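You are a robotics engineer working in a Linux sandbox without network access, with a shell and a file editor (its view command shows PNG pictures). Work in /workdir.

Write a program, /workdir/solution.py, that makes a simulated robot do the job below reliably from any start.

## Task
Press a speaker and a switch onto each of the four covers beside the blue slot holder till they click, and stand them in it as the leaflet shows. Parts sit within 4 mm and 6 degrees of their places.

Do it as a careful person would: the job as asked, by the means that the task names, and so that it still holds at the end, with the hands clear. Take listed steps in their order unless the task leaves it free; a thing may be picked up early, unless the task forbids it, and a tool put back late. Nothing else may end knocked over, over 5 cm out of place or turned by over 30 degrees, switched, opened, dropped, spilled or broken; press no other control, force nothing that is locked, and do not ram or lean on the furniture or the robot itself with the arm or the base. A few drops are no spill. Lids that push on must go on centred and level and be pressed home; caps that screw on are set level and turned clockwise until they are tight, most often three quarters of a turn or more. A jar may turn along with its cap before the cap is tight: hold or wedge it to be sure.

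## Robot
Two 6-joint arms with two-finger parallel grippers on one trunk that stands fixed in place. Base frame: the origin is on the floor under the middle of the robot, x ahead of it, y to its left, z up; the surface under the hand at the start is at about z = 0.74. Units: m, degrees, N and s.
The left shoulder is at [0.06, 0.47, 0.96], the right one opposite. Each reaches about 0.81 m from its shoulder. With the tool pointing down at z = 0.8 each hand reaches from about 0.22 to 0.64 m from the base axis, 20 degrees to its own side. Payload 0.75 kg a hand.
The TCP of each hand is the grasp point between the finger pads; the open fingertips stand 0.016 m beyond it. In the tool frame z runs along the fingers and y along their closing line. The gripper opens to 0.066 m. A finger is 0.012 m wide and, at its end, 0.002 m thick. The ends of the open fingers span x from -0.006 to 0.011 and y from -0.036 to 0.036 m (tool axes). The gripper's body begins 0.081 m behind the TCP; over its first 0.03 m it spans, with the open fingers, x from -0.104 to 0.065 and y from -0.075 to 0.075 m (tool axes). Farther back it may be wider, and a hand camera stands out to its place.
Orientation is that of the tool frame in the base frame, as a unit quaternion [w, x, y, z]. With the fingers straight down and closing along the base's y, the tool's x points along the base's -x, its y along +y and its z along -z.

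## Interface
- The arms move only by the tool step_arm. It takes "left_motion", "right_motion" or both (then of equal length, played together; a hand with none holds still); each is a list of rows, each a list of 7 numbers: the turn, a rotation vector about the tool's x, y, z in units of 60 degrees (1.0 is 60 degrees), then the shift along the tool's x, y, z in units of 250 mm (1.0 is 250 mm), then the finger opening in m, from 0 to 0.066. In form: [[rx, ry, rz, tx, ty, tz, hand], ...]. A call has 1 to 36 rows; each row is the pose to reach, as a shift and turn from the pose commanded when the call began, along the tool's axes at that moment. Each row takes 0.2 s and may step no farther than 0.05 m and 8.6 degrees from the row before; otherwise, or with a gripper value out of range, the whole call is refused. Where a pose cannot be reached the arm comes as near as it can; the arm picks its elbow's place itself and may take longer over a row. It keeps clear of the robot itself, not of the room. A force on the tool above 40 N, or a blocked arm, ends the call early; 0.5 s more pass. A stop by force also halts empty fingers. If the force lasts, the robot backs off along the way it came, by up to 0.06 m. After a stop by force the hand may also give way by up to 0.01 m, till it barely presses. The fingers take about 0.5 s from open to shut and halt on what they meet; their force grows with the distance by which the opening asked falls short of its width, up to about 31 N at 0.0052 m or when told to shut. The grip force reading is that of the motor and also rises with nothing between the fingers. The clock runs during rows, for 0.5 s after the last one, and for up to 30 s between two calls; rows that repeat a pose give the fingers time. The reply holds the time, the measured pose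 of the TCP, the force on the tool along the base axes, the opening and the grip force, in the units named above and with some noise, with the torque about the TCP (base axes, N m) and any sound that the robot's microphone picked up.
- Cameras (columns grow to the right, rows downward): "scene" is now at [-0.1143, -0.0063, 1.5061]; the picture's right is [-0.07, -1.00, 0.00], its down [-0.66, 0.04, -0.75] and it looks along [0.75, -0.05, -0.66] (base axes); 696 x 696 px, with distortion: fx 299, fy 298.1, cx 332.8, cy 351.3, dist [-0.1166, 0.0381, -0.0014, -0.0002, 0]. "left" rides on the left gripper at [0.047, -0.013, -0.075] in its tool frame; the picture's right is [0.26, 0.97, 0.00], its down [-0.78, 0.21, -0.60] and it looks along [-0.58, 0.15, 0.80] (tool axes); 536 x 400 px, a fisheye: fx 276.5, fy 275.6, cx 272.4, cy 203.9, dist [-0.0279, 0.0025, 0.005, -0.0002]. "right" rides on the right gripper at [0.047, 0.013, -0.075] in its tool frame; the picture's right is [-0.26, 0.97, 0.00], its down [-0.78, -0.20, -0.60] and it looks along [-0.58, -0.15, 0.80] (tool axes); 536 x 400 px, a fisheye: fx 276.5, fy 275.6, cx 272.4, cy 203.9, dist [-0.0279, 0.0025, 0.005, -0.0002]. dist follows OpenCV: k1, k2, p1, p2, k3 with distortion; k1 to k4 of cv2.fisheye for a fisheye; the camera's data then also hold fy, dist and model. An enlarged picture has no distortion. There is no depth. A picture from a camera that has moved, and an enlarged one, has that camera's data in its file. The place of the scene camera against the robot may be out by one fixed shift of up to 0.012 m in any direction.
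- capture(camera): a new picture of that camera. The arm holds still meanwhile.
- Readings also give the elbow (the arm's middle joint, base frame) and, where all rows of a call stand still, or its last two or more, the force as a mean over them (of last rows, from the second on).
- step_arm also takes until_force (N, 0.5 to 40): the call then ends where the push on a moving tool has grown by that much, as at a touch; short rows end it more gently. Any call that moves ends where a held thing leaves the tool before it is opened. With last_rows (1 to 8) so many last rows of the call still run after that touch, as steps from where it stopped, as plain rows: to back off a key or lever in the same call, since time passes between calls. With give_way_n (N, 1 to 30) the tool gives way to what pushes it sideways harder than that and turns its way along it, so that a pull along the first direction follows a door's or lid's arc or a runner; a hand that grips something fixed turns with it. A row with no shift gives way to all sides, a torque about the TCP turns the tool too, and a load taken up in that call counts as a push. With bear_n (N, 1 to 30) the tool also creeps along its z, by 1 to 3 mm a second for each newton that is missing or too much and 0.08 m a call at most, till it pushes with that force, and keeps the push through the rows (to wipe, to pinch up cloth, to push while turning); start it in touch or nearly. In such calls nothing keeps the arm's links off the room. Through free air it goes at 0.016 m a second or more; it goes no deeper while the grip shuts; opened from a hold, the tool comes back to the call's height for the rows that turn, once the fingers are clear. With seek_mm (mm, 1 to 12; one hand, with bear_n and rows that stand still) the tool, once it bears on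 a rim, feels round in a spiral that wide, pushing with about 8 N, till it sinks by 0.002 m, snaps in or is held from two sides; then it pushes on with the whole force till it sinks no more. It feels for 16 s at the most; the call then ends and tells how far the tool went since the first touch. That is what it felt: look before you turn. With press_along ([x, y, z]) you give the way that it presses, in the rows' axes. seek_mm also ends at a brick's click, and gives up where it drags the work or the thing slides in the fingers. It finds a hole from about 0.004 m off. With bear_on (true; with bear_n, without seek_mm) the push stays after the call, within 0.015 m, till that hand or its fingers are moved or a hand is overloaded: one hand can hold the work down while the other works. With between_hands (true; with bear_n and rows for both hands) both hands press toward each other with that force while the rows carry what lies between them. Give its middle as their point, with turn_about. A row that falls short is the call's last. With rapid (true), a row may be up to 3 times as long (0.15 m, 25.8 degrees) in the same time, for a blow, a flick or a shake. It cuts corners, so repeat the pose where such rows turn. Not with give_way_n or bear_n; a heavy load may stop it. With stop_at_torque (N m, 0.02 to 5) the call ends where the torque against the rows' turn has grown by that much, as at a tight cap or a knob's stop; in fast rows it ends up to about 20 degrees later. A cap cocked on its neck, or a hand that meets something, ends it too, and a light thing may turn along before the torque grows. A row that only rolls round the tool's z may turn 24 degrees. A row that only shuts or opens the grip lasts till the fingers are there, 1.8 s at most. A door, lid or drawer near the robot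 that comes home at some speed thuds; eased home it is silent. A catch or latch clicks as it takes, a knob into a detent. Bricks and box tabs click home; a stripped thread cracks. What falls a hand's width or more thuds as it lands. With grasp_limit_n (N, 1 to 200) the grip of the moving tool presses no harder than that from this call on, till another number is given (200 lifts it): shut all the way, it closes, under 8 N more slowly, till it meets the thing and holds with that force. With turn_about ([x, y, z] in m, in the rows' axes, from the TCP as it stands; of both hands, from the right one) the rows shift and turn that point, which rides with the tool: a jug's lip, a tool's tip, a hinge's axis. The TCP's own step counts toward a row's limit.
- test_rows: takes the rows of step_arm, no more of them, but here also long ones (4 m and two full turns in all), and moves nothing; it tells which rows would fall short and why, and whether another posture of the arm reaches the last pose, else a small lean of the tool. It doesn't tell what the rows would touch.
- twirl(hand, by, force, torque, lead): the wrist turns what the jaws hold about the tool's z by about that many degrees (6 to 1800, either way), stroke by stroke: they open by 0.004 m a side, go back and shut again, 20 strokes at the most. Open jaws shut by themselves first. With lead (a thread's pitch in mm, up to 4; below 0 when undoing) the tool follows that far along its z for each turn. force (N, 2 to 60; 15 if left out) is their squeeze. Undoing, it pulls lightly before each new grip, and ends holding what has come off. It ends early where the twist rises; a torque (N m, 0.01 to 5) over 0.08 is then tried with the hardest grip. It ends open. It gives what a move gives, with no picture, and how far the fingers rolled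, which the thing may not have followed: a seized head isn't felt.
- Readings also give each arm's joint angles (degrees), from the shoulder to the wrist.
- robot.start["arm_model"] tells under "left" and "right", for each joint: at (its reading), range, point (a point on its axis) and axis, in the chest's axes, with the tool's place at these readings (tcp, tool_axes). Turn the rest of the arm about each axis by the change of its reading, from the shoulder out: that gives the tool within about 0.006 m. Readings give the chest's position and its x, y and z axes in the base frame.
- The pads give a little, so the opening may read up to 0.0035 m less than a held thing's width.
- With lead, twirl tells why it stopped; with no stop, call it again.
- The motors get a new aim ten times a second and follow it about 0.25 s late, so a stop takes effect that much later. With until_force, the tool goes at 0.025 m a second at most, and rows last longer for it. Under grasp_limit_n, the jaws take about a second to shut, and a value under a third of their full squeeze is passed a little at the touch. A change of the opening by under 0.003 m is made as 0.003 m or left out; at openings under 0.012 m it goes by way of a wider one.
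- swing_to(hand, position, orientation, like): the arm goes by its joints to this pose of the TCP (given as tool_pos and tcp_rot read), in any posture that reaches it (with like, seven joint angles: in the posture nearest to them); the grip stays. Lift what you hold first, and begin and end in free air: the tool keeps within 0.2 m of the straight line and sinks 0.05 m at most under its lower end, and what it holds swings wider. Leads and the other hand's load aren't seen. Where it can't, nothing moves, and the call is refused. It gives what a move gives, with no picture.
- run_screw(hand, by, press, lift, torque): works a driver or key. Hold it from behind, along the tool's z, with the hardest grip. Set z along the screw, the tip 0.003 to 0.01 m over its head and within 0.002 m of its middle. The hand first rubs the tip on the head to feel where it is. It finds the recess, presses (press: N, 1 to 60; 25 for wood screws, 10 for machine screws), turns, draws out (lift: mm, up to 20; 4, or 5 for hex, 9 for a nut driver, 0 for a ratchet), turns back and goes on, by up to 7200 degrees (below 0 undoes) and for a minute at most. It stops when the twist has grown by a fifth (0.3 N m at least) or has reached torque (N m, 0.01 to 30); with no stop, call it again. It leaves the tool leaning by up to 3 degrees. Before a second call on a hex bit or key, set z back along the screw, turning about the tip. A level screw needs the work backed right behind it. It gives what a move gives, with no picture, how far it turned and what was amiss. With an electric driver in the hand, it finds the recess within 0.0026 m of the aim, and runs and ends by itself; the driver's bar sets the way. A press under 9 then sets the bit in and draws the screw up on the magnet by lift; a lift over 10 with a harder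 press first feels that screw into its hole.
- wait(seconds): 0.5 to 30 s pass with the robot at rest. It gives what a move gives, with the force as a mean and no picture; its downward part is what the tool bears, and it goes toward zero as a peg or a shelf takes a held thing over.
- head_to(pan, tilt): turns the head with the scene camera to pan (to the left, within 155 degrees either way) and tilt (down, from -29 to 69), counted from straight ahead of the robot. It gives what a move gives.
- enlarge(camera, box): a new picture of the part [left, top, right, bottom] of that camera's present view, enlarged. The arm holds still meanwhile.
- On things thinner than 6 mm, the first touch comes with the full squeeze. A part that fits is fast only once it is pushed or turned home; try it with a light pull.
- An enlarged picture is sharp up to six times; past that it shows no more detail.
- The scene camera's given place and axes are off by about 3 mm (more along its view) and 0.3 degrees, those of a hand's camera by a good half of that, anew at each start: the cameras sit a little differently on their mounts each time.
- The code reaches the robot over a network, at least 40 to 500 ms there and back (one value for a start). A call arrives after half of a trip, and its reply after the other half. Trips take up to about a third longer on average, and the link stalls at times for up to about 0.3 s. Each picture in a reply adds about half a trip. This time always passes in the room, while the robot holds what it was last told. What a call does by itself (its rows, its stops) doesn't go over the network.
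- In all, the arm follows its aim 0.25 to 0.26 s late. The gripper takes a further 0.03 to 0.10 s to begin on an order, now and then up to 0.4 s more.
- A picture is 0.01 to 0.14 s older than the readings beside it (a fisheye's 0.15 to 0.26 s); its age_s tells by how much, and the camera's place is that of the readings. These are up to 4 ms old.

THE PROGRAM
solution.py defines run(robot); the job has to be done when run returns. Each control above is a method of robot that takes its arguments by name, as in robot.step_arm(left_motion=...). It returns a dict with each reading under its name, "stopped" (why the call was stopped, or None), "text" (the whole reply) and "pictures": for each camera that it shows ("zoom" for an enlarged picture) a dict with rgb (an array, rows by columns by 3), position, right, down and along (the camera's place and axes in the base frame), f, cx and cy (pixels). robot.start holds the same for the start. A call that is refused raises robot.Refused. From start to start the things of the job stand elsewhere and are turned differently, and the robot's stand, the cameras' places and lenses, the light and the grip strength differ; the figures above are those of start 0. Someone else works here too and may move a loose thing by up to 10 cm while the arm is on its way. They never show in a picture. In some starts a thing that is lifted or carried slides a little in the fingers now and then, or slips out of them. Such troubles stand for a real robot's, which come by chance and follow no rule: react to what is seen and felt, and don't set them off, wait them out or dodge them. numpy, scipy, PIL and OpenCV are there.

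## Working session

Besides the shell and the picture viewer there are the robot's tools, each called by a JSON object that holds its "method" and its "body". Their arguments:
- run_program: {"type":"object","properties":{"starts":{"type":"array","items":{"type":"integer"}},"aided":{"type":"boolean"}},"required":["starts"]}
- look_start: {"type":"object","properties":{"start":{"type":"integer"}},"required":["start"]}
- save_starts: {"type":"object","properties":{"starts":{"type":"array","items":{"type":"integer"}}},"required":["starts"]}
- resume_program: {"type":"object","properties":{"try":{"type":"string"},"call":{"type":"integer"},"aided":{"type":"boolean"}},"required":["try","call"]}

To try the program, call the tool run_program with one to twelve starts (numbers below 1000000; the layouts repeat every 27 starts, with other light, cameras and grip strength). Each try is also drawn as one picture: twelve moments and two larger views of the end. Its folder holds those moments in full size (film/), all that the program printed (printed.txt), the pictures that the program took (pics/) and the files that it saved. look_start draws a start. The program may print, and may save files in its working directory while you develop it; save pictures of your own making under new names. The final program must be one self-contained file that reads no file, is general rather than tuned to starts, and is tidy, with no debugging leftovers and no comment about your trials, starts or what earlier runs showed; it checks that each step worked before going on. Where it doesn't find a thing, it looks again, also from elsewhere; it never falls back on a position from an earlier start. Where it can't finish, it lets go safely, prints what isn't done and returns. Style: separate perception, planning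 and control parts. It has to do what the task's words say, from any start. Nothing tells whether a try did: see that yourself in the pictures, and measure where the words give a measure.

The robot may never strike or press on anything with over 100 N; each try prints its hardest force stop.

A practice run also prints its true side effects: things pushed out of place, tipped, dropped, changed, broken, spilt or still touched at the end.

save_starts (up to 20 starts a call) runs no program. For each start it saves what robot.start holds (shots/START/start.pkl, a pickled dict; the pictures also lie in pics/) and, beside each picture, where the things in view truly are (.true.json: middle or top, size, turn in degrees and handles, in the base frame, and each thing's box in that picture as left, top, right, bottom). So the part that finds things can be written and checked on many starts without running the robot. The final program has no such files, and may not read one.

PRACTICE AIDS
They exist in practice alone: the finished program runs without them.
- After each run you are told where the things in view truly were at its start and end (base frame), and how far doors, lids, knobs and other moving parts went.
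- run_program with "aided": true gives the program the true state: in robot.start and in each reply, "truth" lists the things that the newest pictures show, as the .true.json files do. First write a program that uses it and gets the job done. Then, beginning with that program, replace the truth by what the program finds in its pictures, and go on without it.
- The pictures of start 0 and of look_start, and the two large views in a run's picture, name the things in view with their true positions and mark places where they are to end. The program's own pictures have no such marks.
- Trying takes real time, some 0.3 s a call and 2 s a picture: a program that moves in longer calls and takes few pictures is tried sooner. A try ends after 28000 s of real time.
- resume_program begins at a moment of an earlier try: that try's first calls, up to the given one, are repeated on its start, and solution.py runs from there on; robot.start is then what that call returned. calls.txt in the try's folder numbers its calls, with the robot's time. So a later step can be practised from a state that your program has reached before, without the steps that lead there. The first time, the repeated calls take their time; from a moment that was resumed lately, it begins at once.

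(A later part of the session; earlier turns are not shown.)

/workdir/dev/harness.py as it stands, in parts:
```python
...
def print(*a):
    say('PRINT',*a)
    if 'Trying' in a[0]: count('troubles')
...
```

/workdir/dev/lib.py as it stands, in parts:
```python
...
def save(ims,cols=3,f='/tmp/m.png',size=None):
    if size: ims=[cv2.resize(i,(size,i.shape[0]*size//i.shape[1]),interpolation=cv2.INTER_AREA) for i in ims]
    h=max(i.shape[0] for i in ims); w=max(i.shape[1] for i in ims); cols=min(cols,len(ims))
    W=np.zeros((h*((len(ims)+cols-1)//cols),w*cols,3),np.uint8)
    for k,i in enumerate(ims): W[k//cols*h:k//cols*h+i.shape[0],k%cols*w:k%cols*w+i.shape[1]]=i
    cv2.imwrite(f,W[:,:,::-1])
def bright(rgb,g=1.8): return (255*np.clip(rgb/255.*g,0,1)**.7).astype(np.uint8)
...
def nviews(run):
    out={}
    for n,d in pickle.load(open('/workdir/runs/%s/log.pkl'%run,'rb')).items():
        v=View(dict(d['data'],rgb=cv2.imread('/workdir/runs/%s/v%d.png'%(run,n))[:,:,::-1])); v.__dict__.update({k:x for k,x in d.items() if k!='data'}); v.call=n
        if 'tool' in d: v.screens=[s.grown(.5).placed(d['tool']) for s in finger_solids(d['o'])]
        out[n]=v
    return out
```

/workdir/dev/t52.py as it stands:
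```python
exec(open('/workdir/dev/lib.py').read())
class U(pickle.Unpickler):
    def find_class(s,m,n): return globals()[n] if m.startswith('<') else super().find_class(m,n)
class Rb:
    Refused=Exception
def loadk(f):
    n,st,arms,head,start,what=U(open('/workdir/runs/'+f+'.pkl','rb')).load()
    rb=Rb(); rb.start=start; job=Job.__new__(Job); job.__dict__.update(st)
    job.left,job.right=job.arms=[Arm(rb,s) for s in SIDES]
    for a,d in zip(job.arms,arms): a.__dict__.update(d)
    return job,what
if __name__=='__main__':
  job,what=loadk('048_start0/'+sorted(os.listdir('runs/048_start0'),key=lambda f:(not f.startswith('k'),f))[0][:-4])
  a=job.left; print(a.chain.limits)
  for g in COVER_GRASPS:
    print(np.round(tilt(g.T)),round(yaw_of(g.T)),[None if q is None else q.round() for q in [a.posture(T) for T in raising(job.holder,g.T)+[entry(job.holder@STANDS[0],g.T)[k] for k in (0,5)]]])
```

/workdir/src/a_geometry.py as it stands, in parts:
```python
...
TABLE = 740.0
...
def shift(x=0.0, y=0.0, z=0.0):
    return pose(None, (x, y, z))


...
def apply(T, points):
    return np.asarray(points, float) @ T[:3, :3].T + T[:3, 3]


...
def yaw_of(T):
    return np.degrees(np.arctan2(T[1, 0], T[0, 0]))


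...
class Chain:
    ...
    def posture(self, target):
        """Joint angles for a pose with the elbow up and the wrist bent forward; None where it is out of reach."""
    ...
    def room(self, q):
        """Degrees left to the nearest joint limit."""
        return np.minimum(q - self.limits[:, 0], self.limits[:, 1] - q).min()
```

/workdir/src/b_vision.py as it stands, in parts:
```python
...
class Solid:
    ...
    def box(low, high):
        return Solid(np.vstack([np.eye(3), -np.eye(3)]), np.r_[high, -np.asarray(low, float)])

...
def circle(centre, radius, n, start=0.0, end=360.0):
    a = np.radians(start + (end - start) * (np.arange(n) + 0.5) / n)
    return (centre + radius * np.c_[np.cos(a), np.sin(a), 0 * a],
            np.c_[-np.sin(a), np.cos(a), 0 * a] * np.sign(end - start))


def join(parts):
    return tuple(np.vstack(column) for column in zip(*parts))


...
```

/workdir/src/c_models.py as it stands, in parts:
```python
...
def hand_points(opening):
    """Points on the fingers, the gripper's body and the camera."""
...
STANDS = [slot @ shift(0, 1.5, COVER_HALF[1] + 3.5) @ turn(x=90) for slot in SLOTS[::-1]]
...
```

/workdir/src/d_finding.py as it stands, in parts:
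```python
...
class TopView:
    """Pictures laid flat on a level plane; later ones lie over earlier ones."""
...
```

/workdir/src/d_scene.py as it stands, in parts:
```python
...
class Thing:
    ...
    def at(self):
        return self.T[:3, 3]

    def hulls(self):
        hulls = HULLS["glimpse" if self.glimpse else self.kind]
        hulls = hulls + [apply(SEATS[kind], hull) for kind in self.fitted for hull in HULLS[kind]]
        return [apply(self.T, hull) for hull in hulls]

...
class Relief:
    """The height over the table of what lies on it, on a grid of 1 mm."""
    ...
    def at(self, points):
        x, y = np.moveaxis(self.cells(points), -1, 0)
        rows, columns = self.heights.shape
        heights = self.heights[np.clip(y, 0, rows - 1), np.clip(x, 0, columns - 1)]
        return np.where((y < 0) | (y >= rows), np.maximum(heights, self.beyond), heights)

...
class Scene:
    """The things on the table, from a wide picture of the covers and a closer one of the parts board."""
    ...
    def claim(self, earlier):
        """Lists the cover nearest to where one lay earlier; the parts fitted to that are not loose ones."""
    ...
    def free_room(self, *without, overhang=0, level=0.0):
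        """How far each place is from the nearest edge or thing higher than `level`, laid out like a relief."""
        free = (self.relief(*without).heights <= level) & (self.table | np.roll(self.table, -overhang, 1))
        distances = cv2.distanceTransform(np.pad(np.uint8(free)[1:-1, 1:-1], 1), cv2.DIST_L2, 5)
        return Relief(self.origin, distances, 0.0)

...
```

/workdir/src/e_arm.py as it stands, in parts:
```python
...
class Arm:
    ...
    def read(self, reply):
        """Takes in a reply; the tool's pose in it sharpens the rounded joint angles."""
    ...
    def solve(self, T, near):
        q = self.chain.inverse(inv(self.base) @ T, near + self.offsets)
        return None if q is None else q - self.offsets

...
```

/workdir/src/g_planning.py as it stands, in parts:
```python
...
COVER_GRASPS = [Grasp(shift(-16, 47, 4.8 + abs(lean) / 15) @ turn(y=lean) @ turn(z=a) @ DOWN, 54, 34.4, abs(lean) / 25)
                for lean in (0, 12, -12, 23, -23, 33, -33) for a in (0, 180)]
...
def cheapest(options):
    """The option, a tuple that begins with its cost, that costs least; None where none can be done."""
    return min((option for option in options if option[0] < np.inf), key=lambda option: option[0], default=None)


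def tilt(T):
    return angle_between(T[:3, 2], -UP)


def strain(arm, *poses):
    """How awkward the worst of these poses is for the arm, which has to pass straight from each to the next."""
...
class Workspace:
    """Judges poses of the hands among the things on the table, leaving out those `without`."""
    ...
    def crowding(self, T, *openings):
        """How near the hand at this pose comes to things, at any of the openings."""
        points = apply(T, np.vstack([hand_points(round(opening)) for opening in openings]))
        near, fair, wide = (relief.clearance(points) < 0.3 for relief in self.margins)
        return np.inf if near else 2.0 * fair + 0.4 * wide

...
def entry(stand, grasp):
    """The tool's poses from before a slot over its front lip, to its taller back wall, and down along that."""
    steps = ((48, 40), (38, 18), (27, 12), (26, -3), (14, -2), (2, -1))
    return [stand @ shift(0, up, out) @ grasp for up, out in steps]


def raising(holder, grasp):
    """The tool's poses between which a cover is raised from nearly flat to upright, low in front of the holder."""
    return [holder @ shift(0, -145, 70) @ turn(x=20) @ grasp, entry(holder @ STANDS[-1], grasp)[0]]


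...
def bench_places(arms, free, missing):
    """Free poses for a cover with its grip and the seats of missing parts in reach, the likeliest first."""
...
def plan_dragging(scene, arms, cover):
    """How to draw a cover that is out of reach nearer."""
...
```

```bash
cd /workdir && cat dev/lib.py | head -60; cat dev/v.py; cat dev/l.sh; grep -n "SURVEY\|plan_next\|PRINT\|DRAG\|kept" runs/054_start22/log.txt | cut -c1-260 | head -70
```

```text
import pickle,glob,json,sys,os,time
for _f in sorted(glob.glob('/workdir/src/*.py')): exec(compile(open(_f).read(),_f,'exec'))
np.set_printoptions(precision=2,suppress=True,linewidth=220)
def plot(series,w=400,h=300,title=''):
    im=np.full((h,w,3),255,np.uint8); X=np.concatenate([s[0] for s in series]);Y=np.concatenate([s[1] for s in series])
    x0,x1,y0,y1=X.min(),X.max()+1e-9,Y.min(),Y.max()+1e-9
    for k,(x,y) in enumerate(series):
        P=np.c_[10+(np.array(x)-x0)/(x1-x0)*(w-20),h-10-(np.array(y)-y0)/(y1-y0)*(h-35)].astype(np.int32); c=[(200,0,0),(0,130,0),(0,0,220),(0,0,0),(200,120,0),(150,0,150)][k%6]
        cv2.polylines(im,[P],False,c,1,cv2.LINE_AA)
        for p in P: cv2.circle(im,tuple(p),2,c,-1)
    cv2.putText(im,'%s x %.2f..%.2f y %.2f..%.2f'%(title,x0,x1,y0,y1),(5,15),0,0.45,(0,0,0)); return im
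def save(ims,cols=3,f='/tmp/m.png',size=None):
    if size: ims=[cv2.resize(i,(size,i.shape[0]*size//i.shape[1]),interpolation=cv2.INTER_AREA) for i in ims]
    h=max(i.shape[0] for i in ims); w=max(i.shape[1] for i in ims); cols=min(cols,len(ims))
    W=np.zeros((h*((len(ims)+cols-1)//cols),w*cols,3),np.uint8)
    for k,i in enumerate(ims): W[k//cols*h:k//cols*h+i.shape[0],k%cols*w:k%cols*w+i.shape[1]]=i
    cv2.imwrite(f,W[:,:,::-1])
def bright(rgb,g=1.8): return (255*np.clip(rgb/255.*g,0,1)**.7).astype(np.uint8)
def dots(im,pts,col=(255,0,0),scale=1,r=10):
    for p in pts:
        if np.all(abs(p)<3000): cv2.circle(im,tuple(int(x) for x in ((p+.5)*scale-.5)*16),r,col,-1,cv2.LINE_AA,4)
    return im
def picture(f):
    d=json.load(open(f[:-4]+'.json')); d['rgb']=cv2.imread(f)[:,:,::-1].copy(); return d
def views(run):
    LOG,V=pickle.load(open('/workdir/runs/%s/log.pkl'%run,'rb')); out={}
    F=[f for f in sorted(glob.glob('/workdir/runs/%s/pics/*_zoom.png'%run)) if json.load(open(f[:-4]+'.json'))['position'][2]<1.4]
    for (n,d),f in zip(V.items(),F[-len(V):]):
        v=View(picture(f)); v.T=d['T']; v.__dict__.update(tool=d['tool'],o=d['o'],h=d['h'],p=d['p'],q=d['q']); v.screens=[s.grown(.5).placed(d['tool']) for s in finger_solids(d['o'])]; out[n]=v
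    return out
def overlay(v,model,T,g=1.2,col=(255,0,0),im=None,r=9):
    im=bright(v.rgb,g) if im is None else im
    for P,*_ in model(apply(inv(T),v.eye)):
        P=apply(T,P); dots(im,v.pixels(P[v.shows(P)]),col,r=r)
    return im
def label(im,t): cv2.putText(im,str(t),(4,16),0,.55,(255,255,0),2); return im
def nviews(run):
    out={}
    for n,d in pickle.load(open('/workdir/runs/%s/log.pkl'%run,'rb')).items():
        v=View(dict(d['data'],rgb=cv2.imread('/workdir/runs/%s/v%d.png'%(run,n))[:,:,::-1])); v.__dict__.update({k:x for k,x in d.items() if k!='data'}); v.call=n
        if 'tool' in d: v.screens=[s.grown(.5).placed(d['tool']) for s in finger_solids(d['o'])]
        out[n]=v
    return out
exec(open('/workdir/dev/lib.py').read())
V=nviews(sys.argv[1]); a=sys.argv[2]; size=int(sys.argv[3]) if len(sys.argv)>3 else 320
N=[n for n in V if int(a.split('-')[0])<=n<=int(a.split('-')[1])] if '-' in a else [int(x) for x in a.split(',')]
ims=[]
for n in N:
    v=V[n]; im=bright(v.rgb,1.5)
    for m,T,g in v.fits[-2:]: overlay(v,globals()[m],T,im=im,r=int(10*696/size))
    ims.append(label(cv2.resize(im,(size,size),interpolation=cv2.INTER_AREA),'%d %s'%(n,v.h)))
save(ims,min(len(ims),1600//size))
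# usage: l.sh RUN from to [all]
awk -v a=$2 -v b=$3 '{n=substr($1,2)+0; if(n>=a&&n<=b) print}' /workdir/runs/$1/log.txt | if [ -z "$4" ]; then grep -v "nudge\|  go \|kept\|SOUND snap\|it sank"; else cat; fi | sed 's/  */ /g; s/silver power //; s/green safe //; s/bare safe //' | cut -c1-${W:-150}
4:[13 12s] SURVEY 0 [] (cover<[378.  -38.6 740. ] -96> cover<[ 403.1 -200.9  740. ] 79> cover<[ 651.5 -174.8  740. ] 80> cover<[588.8   2.7 740. ] 174>) (board<[380.7 157.  740. ] -91>) speakers [401. 103. 753.] [402. 139. 753.] [403. 175. 753.] [404. 210. 753
25:[37 48s] kept k37 advance
26:[39 48s] SURVEY 0 [] (cover<[ 405.6 -196.6  740. ] 79> cover<[380.5 -34.3 740. ] -96> cover<[591.3   7.  740. ] 174> cover<[ 654.  -170.6  740. ] 80>) (board<[383.2 161.1 740. ] -91>) speakers [404. 107. 753.] [405. 143. 753.] [406. 179. 753.] [407. 215. 75
27:[39 48s] plan_next_cover -> (bring cover<[380.5 -34.3 740. ] -96> <[355. -40. 740.] 90> right G(w34.4 o54 t12 c0.5)) cpu 1.1
47:[53 74s] kept k53 fit_part
76:[74 105s] kept k74 fit_part
144:[127 201s] kept k127 advance
146:[131 205s] SURVEY 0 ['speaker', 'switch'] (cover<[ 405.6 -196.7  740. ] 79> cover<[591.3   7.  740. ] 174> cover<[ 654.  -170.6  740. ] 80> cover<[353.4 -39.4 740. ] 89>) (board<[383.2 161.1 740. ] -91>) speakers [298.  -4. 759.] [405. 143. 753.] [406. 179
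147:[131 205s] plan_next_cover -> (bring cover<[353.4 -39.4 740. ] 89> <[353.4 -39.4 740. ] 89> None None) cpu 1.1
148:[131 205s] kept k131 stand_cover
181:[156 250s] kept k156 advance
182:[158 250s] SURVEY 1 [] (cover<[ 405.6 -196.6  740. ] 79> cover<[591.3   7.  740. ] 174> cover<[ 654.  -170.6  740. ] 80>) (board<[383.2 161.1 740. ] -91>) speakers [405. 143. 753.] [406. 179. 753.] [407. 215. 753.] switches [307. 165. 745.] [305. 213. 745.
183:[158 250s] plan_next_cover -> (bring cover<[ 405.6 -196.6  740. ] 79> <[355. -45. 740.] 90> right G(w34.4 o54 t0 c0.0)) cpu 1.3
203:[172 273s] kept k172 fit_part
232:[193 304s] kept k193 fit_part
287:[234 380s] kept k234 advance
289:[238 384s] SURVEY 1 ['speaker', 'switch'] (cover<[591.3   7.  740. ] 174> cover<[ 654.  -170.6  740. ] 80> cover<[353.8 -43.  740. ] 89>) (board<[383.3 161.1 740. ] -91>) speakers [298.  -7. 759.] [406. 179. 753.] [407. 215. 753.] switches [362.   2. 746.]
290:[238 384s] plan_next_cover -> (bring cover<[353.8 -43.  740. ] 89> <[353.8 -43.  740. ] 89> None None) cpu 1.0
291:[238 384s] kept k238 stand_cover
322:[261 424s] kept k261 advance
323:[263 424s] SURVEY 2 [] (cover<[591.3   7.  740. ] 174> cover<[ 654.  -170.6  740. ] 80>) (board<[383.2 161.1 740. ] -91>) speakers [406. 179. 753.] [407. 215. 753.] switches [305. 213. 745.] [369. 218. 751.]
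324:[263 424s] plan_next_cover -> (bring cover<[ 654.  -170.6  740. ] 80> <[355. -45. 740.] 90> right G(w34.4 o54 t23 c0.9)) cpu 0.5
344:[277 448s] kept k277 fit_part
375:[300 483s] kept k300 fit_part
416:[329 543s] kept k329 advance
418:[333 547s] SURVEY 2 ['speaker', 'switch'] (cover<[591.3   7.  740. ] 174> cover<[352.6 -40.9 740. ] 89>) (board<[383.3 161.1 740. ] -91>) speakers [296.  -4. 759.] [407. 215. 753.] switches [361.   4. 746.] [305. 213. 745.]
419:[333 547s] plan_next_cover -> (bring cover<[352.6 -40.9 740. ] 89> <[352.6 -40.9 740. ] 89> None None) cpu 1.0
420:[333 547s] kept k333 stand_cover
451:[356 587s] kept k356 advance
452:[358 587s] SURVEY 3 [] (cover<[591.3   7.  740. ] 174>) (board<[383.3 161.1 740. ] -91>) speakers [407. 215. 753.] switches [305. 213. 745.]
453:[358 587s] PRINT Trying again: no cover can be brought to where both hands reach.
455:[360 591s] kept k360 advance
456:[362 591s] SURVEY 3 [] (cover<[591.3   7.  740. ] 174>) (board<[383.3 161.1 740. ] -91>) speakers [407. 215. 753.] switches [305. 213. 745.]
457:[362 591s] PRINT Trying again: no cover can be brought to where both hands reach.
459:[364 594s] kept k364 advance
460:[366 594s] SURVEY 3 [] (cover<[591.3   7.  740. ] 174>) (board<[383.3 161.1 740. ] -91>) speakers [407. 215. 753.] switches [305. 213. 745.]
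461:[366 594s] PRINT Trying again: no cover can be brought to where both hands reach.
463:[368 598s] kept k368 advance
464:[370 598s] SURVEY 3 [] (cover<[591.3   7.  740. ] 174>) (board<[383.3 161.1 740. ] -91>) speakers [407. 215. 753.] switches [305. 213. 745.]
465:[370 598s] PRINT Trying again: no cover can be brought to where both hands reach.
467:[372 602s] kept k372 advance
468:[374 602s] SURVEY 3 [] (cover<[591.3   7.  740. ] 174>) (board<[383.3 161.1 740. ] -91>) speakers [407. 215. 753.] switches [305. 213. 745.]
469:[374 602s] PRINT Trying again: no cover can be brought to where both hands reach.
471:[376 605s] kept k376 advance
472:[378 605s] SURVEY 3 [] (cover<[591.3   7.  740. ] 174>) (board<[383.3 161.1 740. ] -91>) speakers [407. 215. 753.] switches [305. 213. 745.]
473:[378 605s] PRINT Trying again: no cover can be brought to where both hands reach.
475:[380 609s] kept k380 advance
476:[382 609s] SURVEY 3 [] (cover<[591.3   7.  740. ] 174>) (board<[383.3 161.1 740. ] -91>) speakers [407. 215. 753.] switches [305. 213. 745.]
477:[382 609s] PRINT Trying again: no cover can be brought to where both hands reach.
479:[384 612s] kept k384 advance
480:[386 612s] SURVEY 3 [] (cover<[591.3   7.  740. ] 174>) (board<[383.3 161.1 740. ] -91>) speakers [407. 215. 753.] switches [305. 213. 745.]
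481:[386 612s] PRINT Trying again: no cover can be brought to where both hands reach.
483:[388 616s] kept k388 advance
484:[390 616s] SURVEY 3 [] (cover<[591.3   7.  740. ] 174>) (board<[383.3 161.1 740. ] -91>) speakers [407. 215. 753.] switches [305. 213. 745.]
485:[390 616s] PRINT Trying again: no cover can be brought to where both hands reach.
487:[392 620s] kept k392 advance
488:[394 620s] SURVEY 3 [] (cover<[591.3   7.  740. ] 174>) (board<[383.3 161.1 740. ] -91>) speakers [407. 215. 753.] switches [305. 213. 745.]
489:[394 620s] PRINT Trying again: no cover can be brought to where both hands reach.
490:[394 620s] PRINT ABORT troubles
```

```bash
cd /workdir && grep -n "SURVEY\|plan_next\|PRINT\|DRAG\|kept" runs/054_start23/log.txt | cut -c1-330 | head -24; ls runs/054_start22 | grep -v "^v\|^k"; ls runs/054_start22/film
```

```text
4:[13 14s] SURVEY 0 [] (cover<[ 592.  -316.8  740. ] 23> cover<[ 435.3 -117.3  740. ] 0> cover<[ 382.2 -314.2  740. ] -132> cover<[610.6 -98.9 740. ] -88>) (board<[398.9  52.1 740. ] -87>) speakers [424.   0. 753.] [422.  35. 753.] [420.  71. 753.] [419. 107. 753.] switches [ 727. -134.  745.] [320. -51. 745.] [311.  58. 745.] [
27:[39 58s] kept k39 advance
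28:[41 58s] SURVEY 0 [] (cover<[ 435.2 -125.   740. ] 0> cover<[ 592.  -324.5  740. ] 24> cover<[ 382.2 -321.9  740. ] -132> cover<[ 610.6 -106.6  740. ] -88>) (board<[398.9  44.4 740. ] -87>) speakers [424.  -8. 753.] [423.  27. 753.] [420.  64. 753.] [419.  99. 753.] switches [320. -59. 745.] [311.  50. 745.] [367.  78. 751.] 
29:[41 58s] plan_next_cover -> (clear switch<[319.9 -58.9 745. ] 0> <[ 355. -100.  740.] 80>) cpu 1.4
58:[60 106s] kept k60 advance
60:[64 110s] SURVEY 0 [] (cover<[ 435.2 -125.   740. ] 0> cover<[ 382.2 -321.9  740. ] -132> cover<[ 592.  -324.5  740. ] 24> cover<[ 610.6 -106.6  740. ] -88>) (board<[398.9  44.3 740. ] -87>) speakers [424.  -8. 753.] [423.  27. 753.] [420.  64. 753.] [419.  99. 753.] switches [317.  16. 745.] [311.  50. 745.] [367.  78. 751.]
61:[64 110s] plan_next_cover -> (bring cover<[ 435.2 -125.   740. ] 0> <[ 360. -100.  740.] 80> right G(w34.4 o54 t0 c0.0)) cpu 1.5
81:[78 136s] kept k78 fit_part
110:[99 172s] kept k99 fit_part
171:[146 273s] kept k146 advance
173:[150 277s] SURVEY 0 ['speaker', 'switch'] (cover<[ 382.2 -321.9  740. ] -132> cover<[ 592.  -324.6  740. ] 24> cover<[ 610.6 -106.6  740. ] -88> cover<[ 357.1 -100.3  740. ] 80>) (board<[398.9  44.3 740. ] -87>) speakers [309. -55. 759.] [424.  -9. 753.] [422.  27. 753.] [419.  99. 753.] switches [ 727. -152.  745.] [ 728. -
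174:[150 277s] PRINT Trying again: no cover can be brought to where both hands reach.
176:[152 285s] kept k152 advance
177:[154 285s] SURVEY 0 ['speaker', 'switch'] (cover<[ 382.2 -321.9  740. ] -132> cover<[ 592.  -324.5  740. ] 24> cover<[ 610.6 -106.6  740. ] -88> cover<[ 357.1 -100.3  740. ] 80>) (board<[398.9  44.3 740. ] -87>) speakers [309. -55. 759.] [424.  -9. 753.] [422.  27. 753.] [419.  99. 753.] switches [ 728. -288.  745.] [373. -5
178:[154 285s] PRINT Trying again: no cover can be brought to where both hands reach.
180:[156 292s] kept k156 advance
181:[158 292s] SURVEY 0 ['speaker', 'switch'] (cover<[ 592.  -324.5  740. ] 24> cover<[ 382.2 -321.9  740. ] -132> cover<[ 610.6 -106.6  740. ] -88> cover<[ 357.1 -100.3  740. ] 80>) (board<[398.9  44.3 740. ] -87>) speakers [309. -55. 759.] [424.  -9. 753.] [423.  27. 753.] [419.  99. 753.] switches [730. -97. 745.] [373. -57. 
182:[158 292s] PRINT Trying again: no cover can be brought to where both hands reach.
184:[160 299s] kept k160 advance
185:[162 299s] SURVEY 0 ['speaker', 'switch'] (cover<[ 382.2 -321.9  740. ] -132> cover<[ 592.  -324.5  740. ] 24> cover<[ 610.6 -106.6  740. ] -88> cover<[ 357.1 -100.3  740. ] 80>) (board<[398.9  44.3 740. ] -87>) speakers [309. -55. 759.] [424.  -9. 753.] [422.  27. 753.] [419.  99. 753.] switches [ 727. -162.  745.] [ 727. -
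186:[162 299s] PRINT Trying again: no cover can be brought to where both hands reach.
188:[164 306s] kept k164 advance
189:[166 306s] SURVEY 0 ['speaker', 'switch'] (cover<[ 592.  -324.5  740. ] 24> cover<[ 382.2 -321.9  740. ] -132> cover<[ 610.6 -106.6  740. ] -88> cover<[ 357.1 -100.3  740. ] 80>) (board<[398.9  44.3 740. ] -87>) speakers [309. -55. 759.] [424.  -9. 753.] [422.  27. 753.] [419.  99. 753.] switches [373. -57. 746.] [317.  16. 
190:[166 306s] PRINT Trying again: no cover can be brought to where both hands reach.
calls.txt
film
film.png
log.pkl
log.txt
pics
printed.txt
solution.py
00_0s.png
01_20s.png
02_44s.png
03_88s.png
04_111s.png
05_147s.png
06_187s.png
07_236s.png
08_295s.png
09_417s.png
10_527s.png
11_620s.png
```

```bash
cd /workdir && cat > dev/st.py <<'E'
_s=open('/workdir/dev/t52.py').read().split("if __name__")[0]; exec(_s)
def state(run,k,n=None):
    """job as kept at k<k>, with the scene of the next survey (or survey call n)"""
    job,what=loadk('%s/k%d'%(run,k)); V=nviews(run)
    if n is None:
        import re
        n=min(int(m) for m in re.findall(r'\[(\d+) \d+s\] SURVEY',open('/workdir/runs/%s/log.txt'%run).read()) if int(m)>k)
    job.scene=Scene(V[n-1],V[n],job.holder,job.standing); job.V=V; job.wide,job.close=V[n-1],V[n]
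    if job.fitted: job.current=job.scene.claim(job.current)[0]
    return job
def topim(job,extra=(),box=(200,800,-450,330),sc=1.2,things=True):
    top=TopView([job.wide,job.close],((box[0]+box[1])/2,(box[2]+box[3])/2),((box[1]-box[0])/2,(box[3]-box[2])/2),TABLE+3,1/sc)
    im=bright(top.rgb,1.5).copy()
    def px(P): return np.int32((P[:,:2]-(box[0],box[2]))*sc*16)
    if things:
      for t in job.scene.things:
        for h in ([np.vstack(t.hulls())] if t.kind=='cover' else t.hulls()): cv2.polylines(im,[cv2.convexHull(px(h))],True,(255,255,0),1,cv2.LINE_AA,4)
      cl=Relief(job.scene.origin,job.scene.clutter,0).at(top.points)>0; im[cl]=im[cl]//2+(100,0,0)
    for P,col in extra:
        for p in px(P): cv2.circle(im,tuple(int(a) for a in p),14,col,-1,cv2.LINE_AA,4)
    return np.ascontiguousarray(im.transpose(1,0,2)[::-1,::-1])
def b(x):
    if isinstance(x,np.ndarray): return '<%s %d>'%(x[:3,3].round(1),yaw_of(x)) if x.shape==(4,4) else str(x.round(1))
    if isinstance(x,Arm): return x.side
    if isinstance(x,Thing): return x.kind+b(x.T)
    if isinstance(x,Grasp): return 'G(w%g o%g t%d c%.1f)'%(x.width,x.opening,tilt(x.T),x.cost)
    if isinstance(x,(list,tuple)): return '('+' '.join(map(b,x))+')'
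    if isinstance(x,float): return '%.2f'%x
    return str(x)
E
cat > dev/t60.py <<'E'
exec(open('/workdir/dev/st.py').read())
j=state('054_start23',146); c=j.current; sp=Workspace(j.scene,c)
print(b(j.scene.switches),b(j.scene.speakers))
ex=[]
for a in j.arms:
  for g in COVER_GRASPS:
    tool=c.T@g.T; print(a.side,b(g),'%.1f %.1f'%(strain(a,tool,shift(z=70)@tool),sp.crowding(tool,g.opening,g.width+2)))
P=apply(c.T@COVER_GRASPS[0].T,hand_points(54)); P=P[P[:,2]<TABLE+30]
j2=state('054_start22',356)
save([topim(j,[(P,(255,0,255))]),topim(j2)],2)
E
python3 dev/t60.py
```

```text
(switch<[ 727.3 -151.6  745. ] 0> switch<[ 727.6 -116.4  745. ] 0> switch<[317.2  16.2 745. ] 0> switch<[311.4  50.4 745. ] 0> switch<[326.3 125.4 745. ] 0>) (speaker<[424.   -9.4 752.7] -84> speaker<[422.   27.1 752.7] -84> speaker<[419.1  99.1 752.7] -84>)
left G(w34.4 o54 t0 c0.0) inf 0.0
left G(w34.4 o54 t0 c0.0) inf 0.0
left G(w34.4 o54 t12 c0.5) inf 0.0
left G(w34.4 o54 t12 c0.5) inf 0.0
left G(w34.4 o54 t12 c0.5) inf 0.0
left G(w34.4 o54 t12 c0.5) inf 0.0
left G(w34.4 o54 t23 c0.9) 1.0 0.0
left G(w34.4 o54 t23 c0.9) 0.9 0.0
left G(w34.4 o54 t23 c0.9) inf 0.0
left G(w34.4 o54 t23 c0.9) inf 0.0
left G(w34.4 o54 t33 c1.3) 0.5 0.0
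left G(w34.4 o54 t33 c1.3) 0.4 0.0
left G(w34.4 o54 t33 c1.3) inf 0.0
left G(w34.4 o54 t33 c1.3) inf 0.0
right G(w34.4 o54 t0 c0.0) 0.0 0.0
right G(w34.4 o54 t0 c0.0) 0.4 0.0
right G(w34.4 o54 t12 c0.5) 0.0 0.0
right G(w34.4 o54 t12 c0.5) 0.9 0.0
right G(w34.4 o54 t12 c0.5) 0.1 0.0
right G(w34.4 o54 t12 c0.5) 0.4 0.0
right G(w34.4 o54 t23 c0.9) 0.0 0.0
right G(w34.4 o54 t23 c0.9) 1.3 0.0
right G(w34.4 o54 t23 c0.9) 2.2 0.0
right G(w34.4 o54 t23 c0.9) 2.5 0.0
right G(w34.4 o54 t33 c1.3) 0.6 0.0
right G(w34.4 o54 t33 c1.3) 1.4 0.0
right G(w34.4 o54 t33 c1.3) 2.6 0.0
right G(w34.4 o54 t33 c1.3) 2.3 0.0
```

View /tmp/m.png

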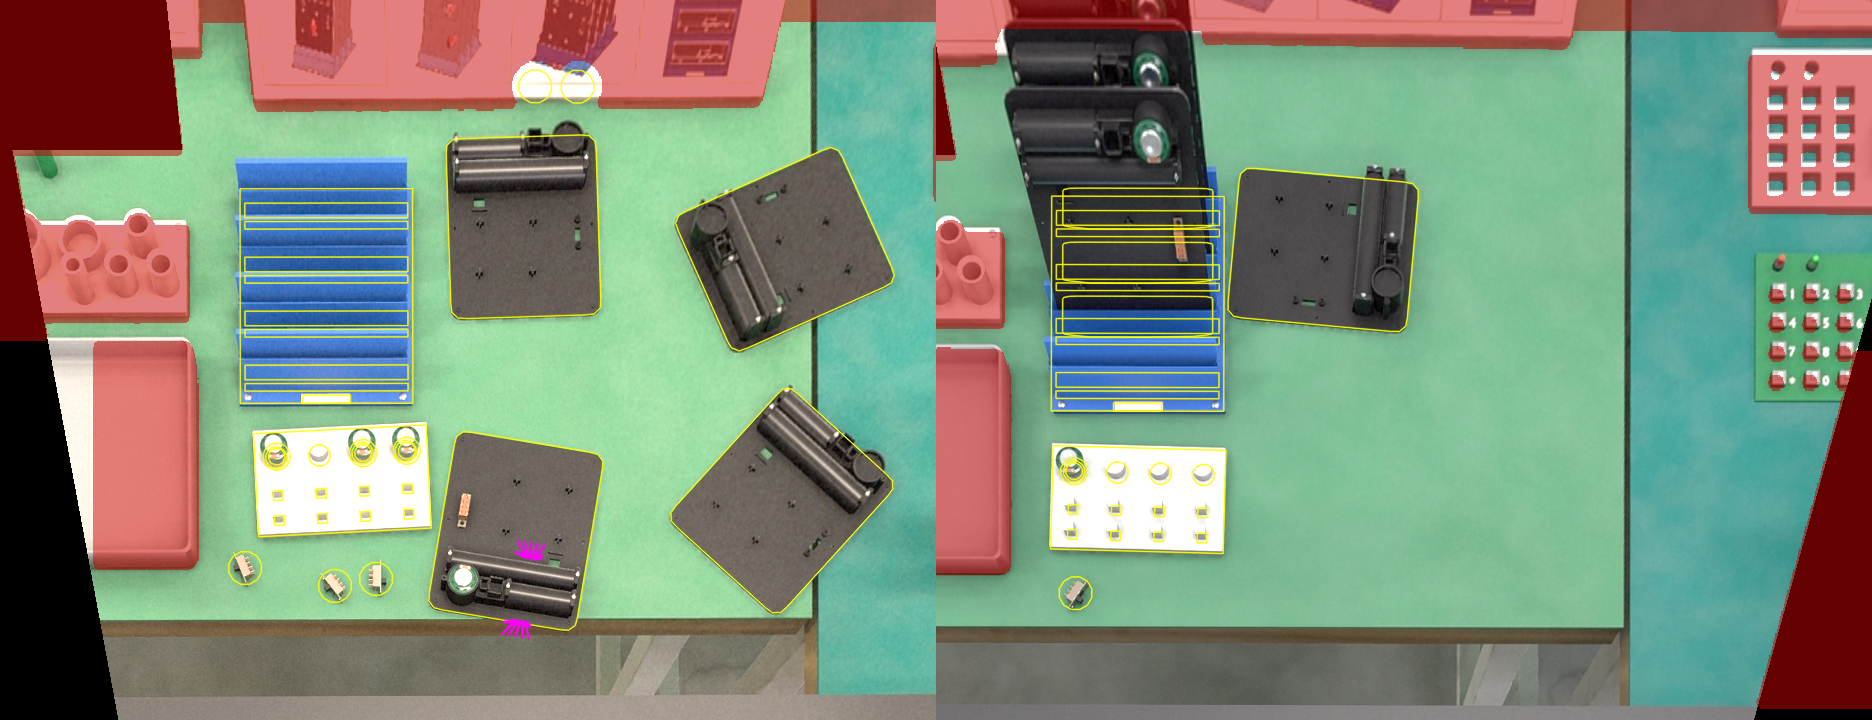

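```bash
cd /workdir && cat > dev/t60.py <<'E'
exec(open('/workdir/dev/st.py').read())
j=state('054_start23',146); c=j.current; sp=Workspace(j.scene,c); a=j.left; print(b(j.holder),a.shoulder)
for k in range(4):
  stand=j.holder@STANDS[k]
  print(k,[('%.1f'%strain(a,*raising(sp.holder,g.T),*entry(stand,g.T)[::5])) for g in COVER_GRASPS])
stand=j.next_stand
for g in COVER_GRASPS:
    print(b(g),round(yaw_of(g.T)),[None if q is None else q.round() for q in [a.posture(T) for T in raising(j.holder,g.T)+entry(stand,g.T)[::5]]])
P=bench_places(j.arms,j.scene.free_room(c,overhang=16),[])
print([b(p) for p in P[:12]],len(P))
j=state('054_start22',356); c=j.scene.covers[0]; sp=Workspace(j.scene,c)
for a in j.arms: print([('%.1f %.1f'%(strain(a,c.T@g.T,shift(z=70)@c.T@g.T),sp.crowding(c.T@g.T,54,36))) for g in COVER_GRASPS])
_pt=plan_touch
def plan_touch(scene,arms,cover,strokes):
    print(len(strokes),b(cheapest(strokes))); return _pt(scene,arms,cover,strokes)
print(b(plan_dragging(j.scene,j.arms,c)))
E
python3 dev/t60.py
```

```text
<[552.9  57.6 740. ] -89> [ 60.1 470.  960. ]
0 ['0.9', 'inf', 'inf', 'inf', '0.2', 'inf', 'inf', 'inf', 'inf', 'inf', 'inf', 'inf', 'inf', 'inf']
1 ['0.2', 'inf', '1.3', 'inf', '0.1', 'inf', 'inf', 'inf', '0.1', 'inf', 'inf', 'inf', 'inf', 'inf']
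2 ['0.1', 'inf', '0.4', 'inf', '0.1', 'inf', '3.2', 'inf', '0.1', 'inf', 'inf', 'inf', 'inf', 'inf']
3 ['0.1', 'inf', '0.1', 'inf', '0.1', 'inf', '3.2', 'inf', '0.1', 'inf', 'inf', 'inf', 'inf', 'inf']
G(w34.4 o54 t0 c0.0) 180 [array([ 52.,  40.,  73., -22.,  58., -29.]), array([  63.,   37.,   95., -102.,   65.,   42.]), array([  50.,   49.,   70., -103.,   52.,   29.]), array([  48.,   59.,   61., -105.,   50.,   31.])]
G(w34.4 o54 t0 c0.0) 0 [array([ 51.,  39.,  75., -22.,  57., 150.]), array([  63.,   36.,   96., -103.,   64., -137.]), array([  50.,   48.,   72., -104.,   52., -150.]), array([  47.,   58.,   63., -107.,   50., -147.])]
G(w34.4 o54 t12 c0.5) 180 [array([ 55.,  48.,  59., -27.,  75., -26.]), array([ 65.,  43.,  82., -91.,  75.,  32.]), array([ 53.,  57.,  54., -91.,  65.,  16.]), None]
G(w34.4 o54 t12 c0.5) 0 [array([ 54.,  47.,  61., -27.,  74., 154.]), array([  65.,   42.,   84.,  -91.,   75., -147.]), array([  52.,   56.,   57.,  -92.,   64., -163.]), None]
G(w34.4 o54 t12 c0.5) 180 [array([ 48.,  34.,  84., -12.,  42., -38.]), array([  60.,   32.,  105., -119.,   56.,   54.]), array([  46.,   44.,   81., -122.,   41.,   46.]), array([  44.,   54.,   73., -127.,   40.,   50.])]
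G(w34.4 o54 t12 c0.5) 0 [array([ 48.,  34.,  86., -12.,  41., 142.]), array([  59.,   31.,  106., -120.,   56., -125.]), array([  46.,   43.,   82., -124.,   41., -133.]), array([  43.,   53.,   74., -128.,   40., -129.])]
G(w34.4 o54 t23 c0.9) 180 [array([ 57.,  59.,  40., -31.,  93., -28.]), array([ 66.,  51.,  68., -84.,  86.,  23.]), None, None]
G(w34.4 o54 t23 c0.9) 0 [array([ 56.,  57.,  44., -31.,  92., 153.]), array([  66.,   49.,   70.,  -84.,   86., -155.]), None, None]
G(w34.4 o54 t23 c0.9) 180 [array([ 45.,  31.,  93.,   5.,  29., -56.]), array([  55.,   29.,  112., -139.,   50.,   68.]), array([  42.,   41.,   87., -148.,   35.,   68.]), None]
G(w34.4 o54 t23 c0.9) 0 [array([ 44.,  31.,  94.,   6.,  29., 122.]), array([  55.,   28.,  113., -140.,   50., -111.]), array([  41.,   41.,   88., -149.,   35., -111.]), None]
G(w34.4 o54 t33 c1.3) 180 [None, array([ 66.,  59.,  51., -81.,  97.,  15.]), None, None]
G(w34.4 o54 t33 c1.3) 0 [None, array([  66.,   58.,   54.,  -80.,   97., -163.]), None, None]
G(w34.4 o54 t33 c1.3) 180 [array([ 41.,  30.,  98.,  39.,  23., -91.]), None, None, None]
G(w34.4 o54 t33 c1.3) 0 [array([40., 30., 99., 41., 23., 87.]), None, None, None]
['(1.87 <[ 345. -125.  740.] 0>)', '(2.61 <[ 360. -125.  740.] -10>)', '(2.68 <[ 360. -130.  740.] 10>)', '(2.79 <[ 370. -125.  740.] 0>)', '(3.78 <[ 385. -130.  740.] 10>)', '(3.98 <[ 395. -125.  740.] 0>)', '(4.13 <[ 365. -130.  740.] -19>)', '(4.22 <[ 385. -130.  740.] -10>)', '(4.23 <[ 360. -130.  740.] 20>)', '(4.74 <[ 365. -110.  740.] 80>)', '(4.81 <[ 370. -115.  740.] 70>)', '(4.90 <[ 410. -125.  740.] 10>)'] 74
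['inf 0.0', 'inf 0.0', 'inf 0.0', 'inf 0.0', 'inf 0.0', 'inf 0.0', 'inf 0.0', 'inf 0.0', 'inf 0.0', 'inf inf', 'inf 0.0', 'inf 0.0', 'inf 0.0', 'inf inf']
['inf 0.0', 'inf 0.0', 'inf 0.0', 'inf 0.0', 'inf 0.0', 'inf 0.0', 'inf 0.0', 'inf 0.0', 'inf 0.0', 'inf inf', 'inf 0.0', 'inf 0.0', 'inf 0.0', 'inf inf']
187 (1.33 [-61.3 -51.4   0. ])
None
```

```bash
cd /workdir && sed -n '/^class Chain/,$p' src/a_geometry.py; cat > dev/t60.py <<'E'
exec(open('/workdir/dev/st.py').read())
j=state('054_start23',146); c=j.current; sp=Workspace(j.scene,c); a=j.left; print(a.chain.limits,a.offsets)
stand=j.next_stand
for g in COVER_GRASPS[::2]:
    q=a.posture(raising(j.holder,g.T)[1]); out=[]
    if q is None: continue
    for T in entry(stand,g.T)[::5]:
        q=a.solve(T,q) if q is not None else None; out.append(None if q is None else (q.round(),round(a.chain.room(q))))
    print(b(g),out)
E
python3 dev/t60.py; ls runs | tail -80 | tr '\n' ' '
```

```text
class Chain:
    """Kinematics of one six-joint arm."""
    USED = [0, 1, 3, 4, 5, 6]

    def __init__(self, model, chest):
        chest = 1000 * np.asarray(chest, float)
        self.at = np.array(model["at"], float)[self.USED]
        self.limits = np.array(model["range"], float)[self.USED]
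        self.points = 1000 * np.array(model["point"], float)[self.USED] + chest
        self.axes = unit(np.array(model["axis"], float)[self.USED])
        self.tool = pose(square_up(np.array(model["tool_axes"]).T), 1000 * np.array(model["tcp"]) + chest)
        tool, axes, points = self.joints(np.zeros(6))
        self.shoulder, self.wrist, self.handedness = points[1], apply(inv(tool), points[4]), np.sign(axes[0, 2])
        self.upper_arm, self.forearm = (complex(*link[::-2]) for link in (points[2] - points[1], points[4] - points[2]))

    def joints(self, q):
        """The tool's pose, and each joint's axis and a point on it."""
        T, axes, points = np.eye(4), [], []
        for axis, point, angle in zip(self.axes, self.points, q - self.at):
            axes.append(T[:3, :3] @ axis)
            points.append(apply(T, point))
            R = rot(axis * angle)
            T = T @ pose(R, point - R @ point)
        return T @ self.tool, np.array(axes), np.array(points)

    def forward(self, q):
        return self.joints(q)[0]

    def jacobian(self, q):
        T, axes, points = self.joints(q)
        return T, np.vstack([np.radians(np.cross(axes, T[:3, 3] - points)).T, axes.T])

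    def inverse(self, target, q):
        """Joint angles for a pose, nearest to q; None where it is out of reach."""
        q = np.array(q, float)
        for _ in range(40):
            T, J = self.jacobian(q)
            error = np.r_[target[:3, 3] - T[:3, 3], rotvec(target[:3, :3] @ T[:3, :3].T)]
            if np.abs(error).max() < 1e-3:
                return q
            change = np.linalg.solve(J.T @ J + 1e-4 * np.eye(6), J.T @ error)
            q += change * min(1.0, 20 / np.abs(change).max())
        return None

    def posture(self, target):
        """Joint angles for a pose with the elbow up and the wrist bent forward; None where it is out of reach."""
        x, y, z = apply(target, self.wrist) - self.shoulder
        a, b, out = self.upper_arm, self.forearm, complex(z, np.hypot(x, y))
        cosine = (abs(out) ** 2 - abs(a) ** 2 - abs(b) ** 2) / (2 * abs(a * b))
        if abs(cosine) > 1:
            return None
        swivel, elbow = np.arctan2(y, x), np.arccos(cosine) + np.angle(a / b)
        shoulder = np.angle(out / (a + b * np.exp(1j * elbow)))
        M = rot((0, -np.degrees(shoulder + elbow), 0)) @ rot((0, 0, -np.degrees(swivel))) @ target[:3, :3]
        rolls = self.handedness * np.array([swivel, np.arctan2(M[1, 2], M[0, 2]), np.arctan2(M[2, 1], -M[2, 0])])
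        return np.degrees([rolls[0], shoulder, elbow, rolls[1], np.arccos(np.clip(M[2, 2], -1, 1)), rolls[2]])

    def room(self, q):
        """Degrees left to the nearest joint limit."""
        return np.minimum(q - self.limits[:, 0], self.limits[:, 1] - q).min()

[[-175.  175.]
 [-104.   70.]
 [   2.  178.]
 [-175.  175.]
 [-105.  126.]
 [-175.  175.]] [-0.42 -0.58  0.81  2.56 -2.84 -0.25]
G(w34.4 o54 t0 c0.0) [(array([  50.,   49.,   70., -103.,   52.,   29.]), 21), (array([  48.,   59.,   61., -105.,   50.,   31.]), 11)]
G(w34.4 o54 t12 c0.5) [(array([ 53.,  57.,  54., -91.,  65.,  16.]), 13), (array([ 50.,  69.,  41., -91.,  63.,  14.]), 1)]
G(w34.4 o54 t12 c0.5) [(array([  46.,   44.,   81., -122.,   41.,   46.]), 26), (array([  44.,   54.,   73., -127.,   40.,   50.]), 16)]
G(w34.4 o54 t23 c0.9) [(array([ 54.,  72.,  24., -83.,  79.,  -0.]), -2), None]
G(w34.4 o54 t23 c0.9) [(array([  42.,   41.,   87., -148.,   35.,   67.]), 27), (array([  40.,   51.,   79., -153.,   35.,   72.]), 19)]
G(w34.4 o54 t33 c1.3) [None, None]
032_start5 033_start1 033_start3 034_start0 035_start1 035_start6 035_start9 036_start0 036_start1 036_start2 036_start3 036_start4 036_start5 036_start6 036_start7 037_start0 038_start0 039_start0 040_start0 041_start0 041_start1 042_start0 042_start1 043_start2 043_start3 044_start0 044_start2 044_start4 044_start7 045_start0 046_start7 047_start0 047_start1 047_start12 047_start2 047_start3 047_start4 047_start5 047_start6 047_start8 047_start9 048_start0 048_start12 048_start3 048_start5 048_start6 048_start9 049_start10 049_start11 049_start12 049_start13 049_start14 049_start15 049_start16 049_start17 049_start18 049_start19 049_start8 049_start9 050_start8 051_start27 051_start28 051_start29 051_start30 051_start36 051_start42 052_start36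 053_start42 054_start20 054_start21 054_start22 054_start23 054_start24 054_start25 054_start26 054_start31 054_start32 054_start33 054_start34 054_start35 
```

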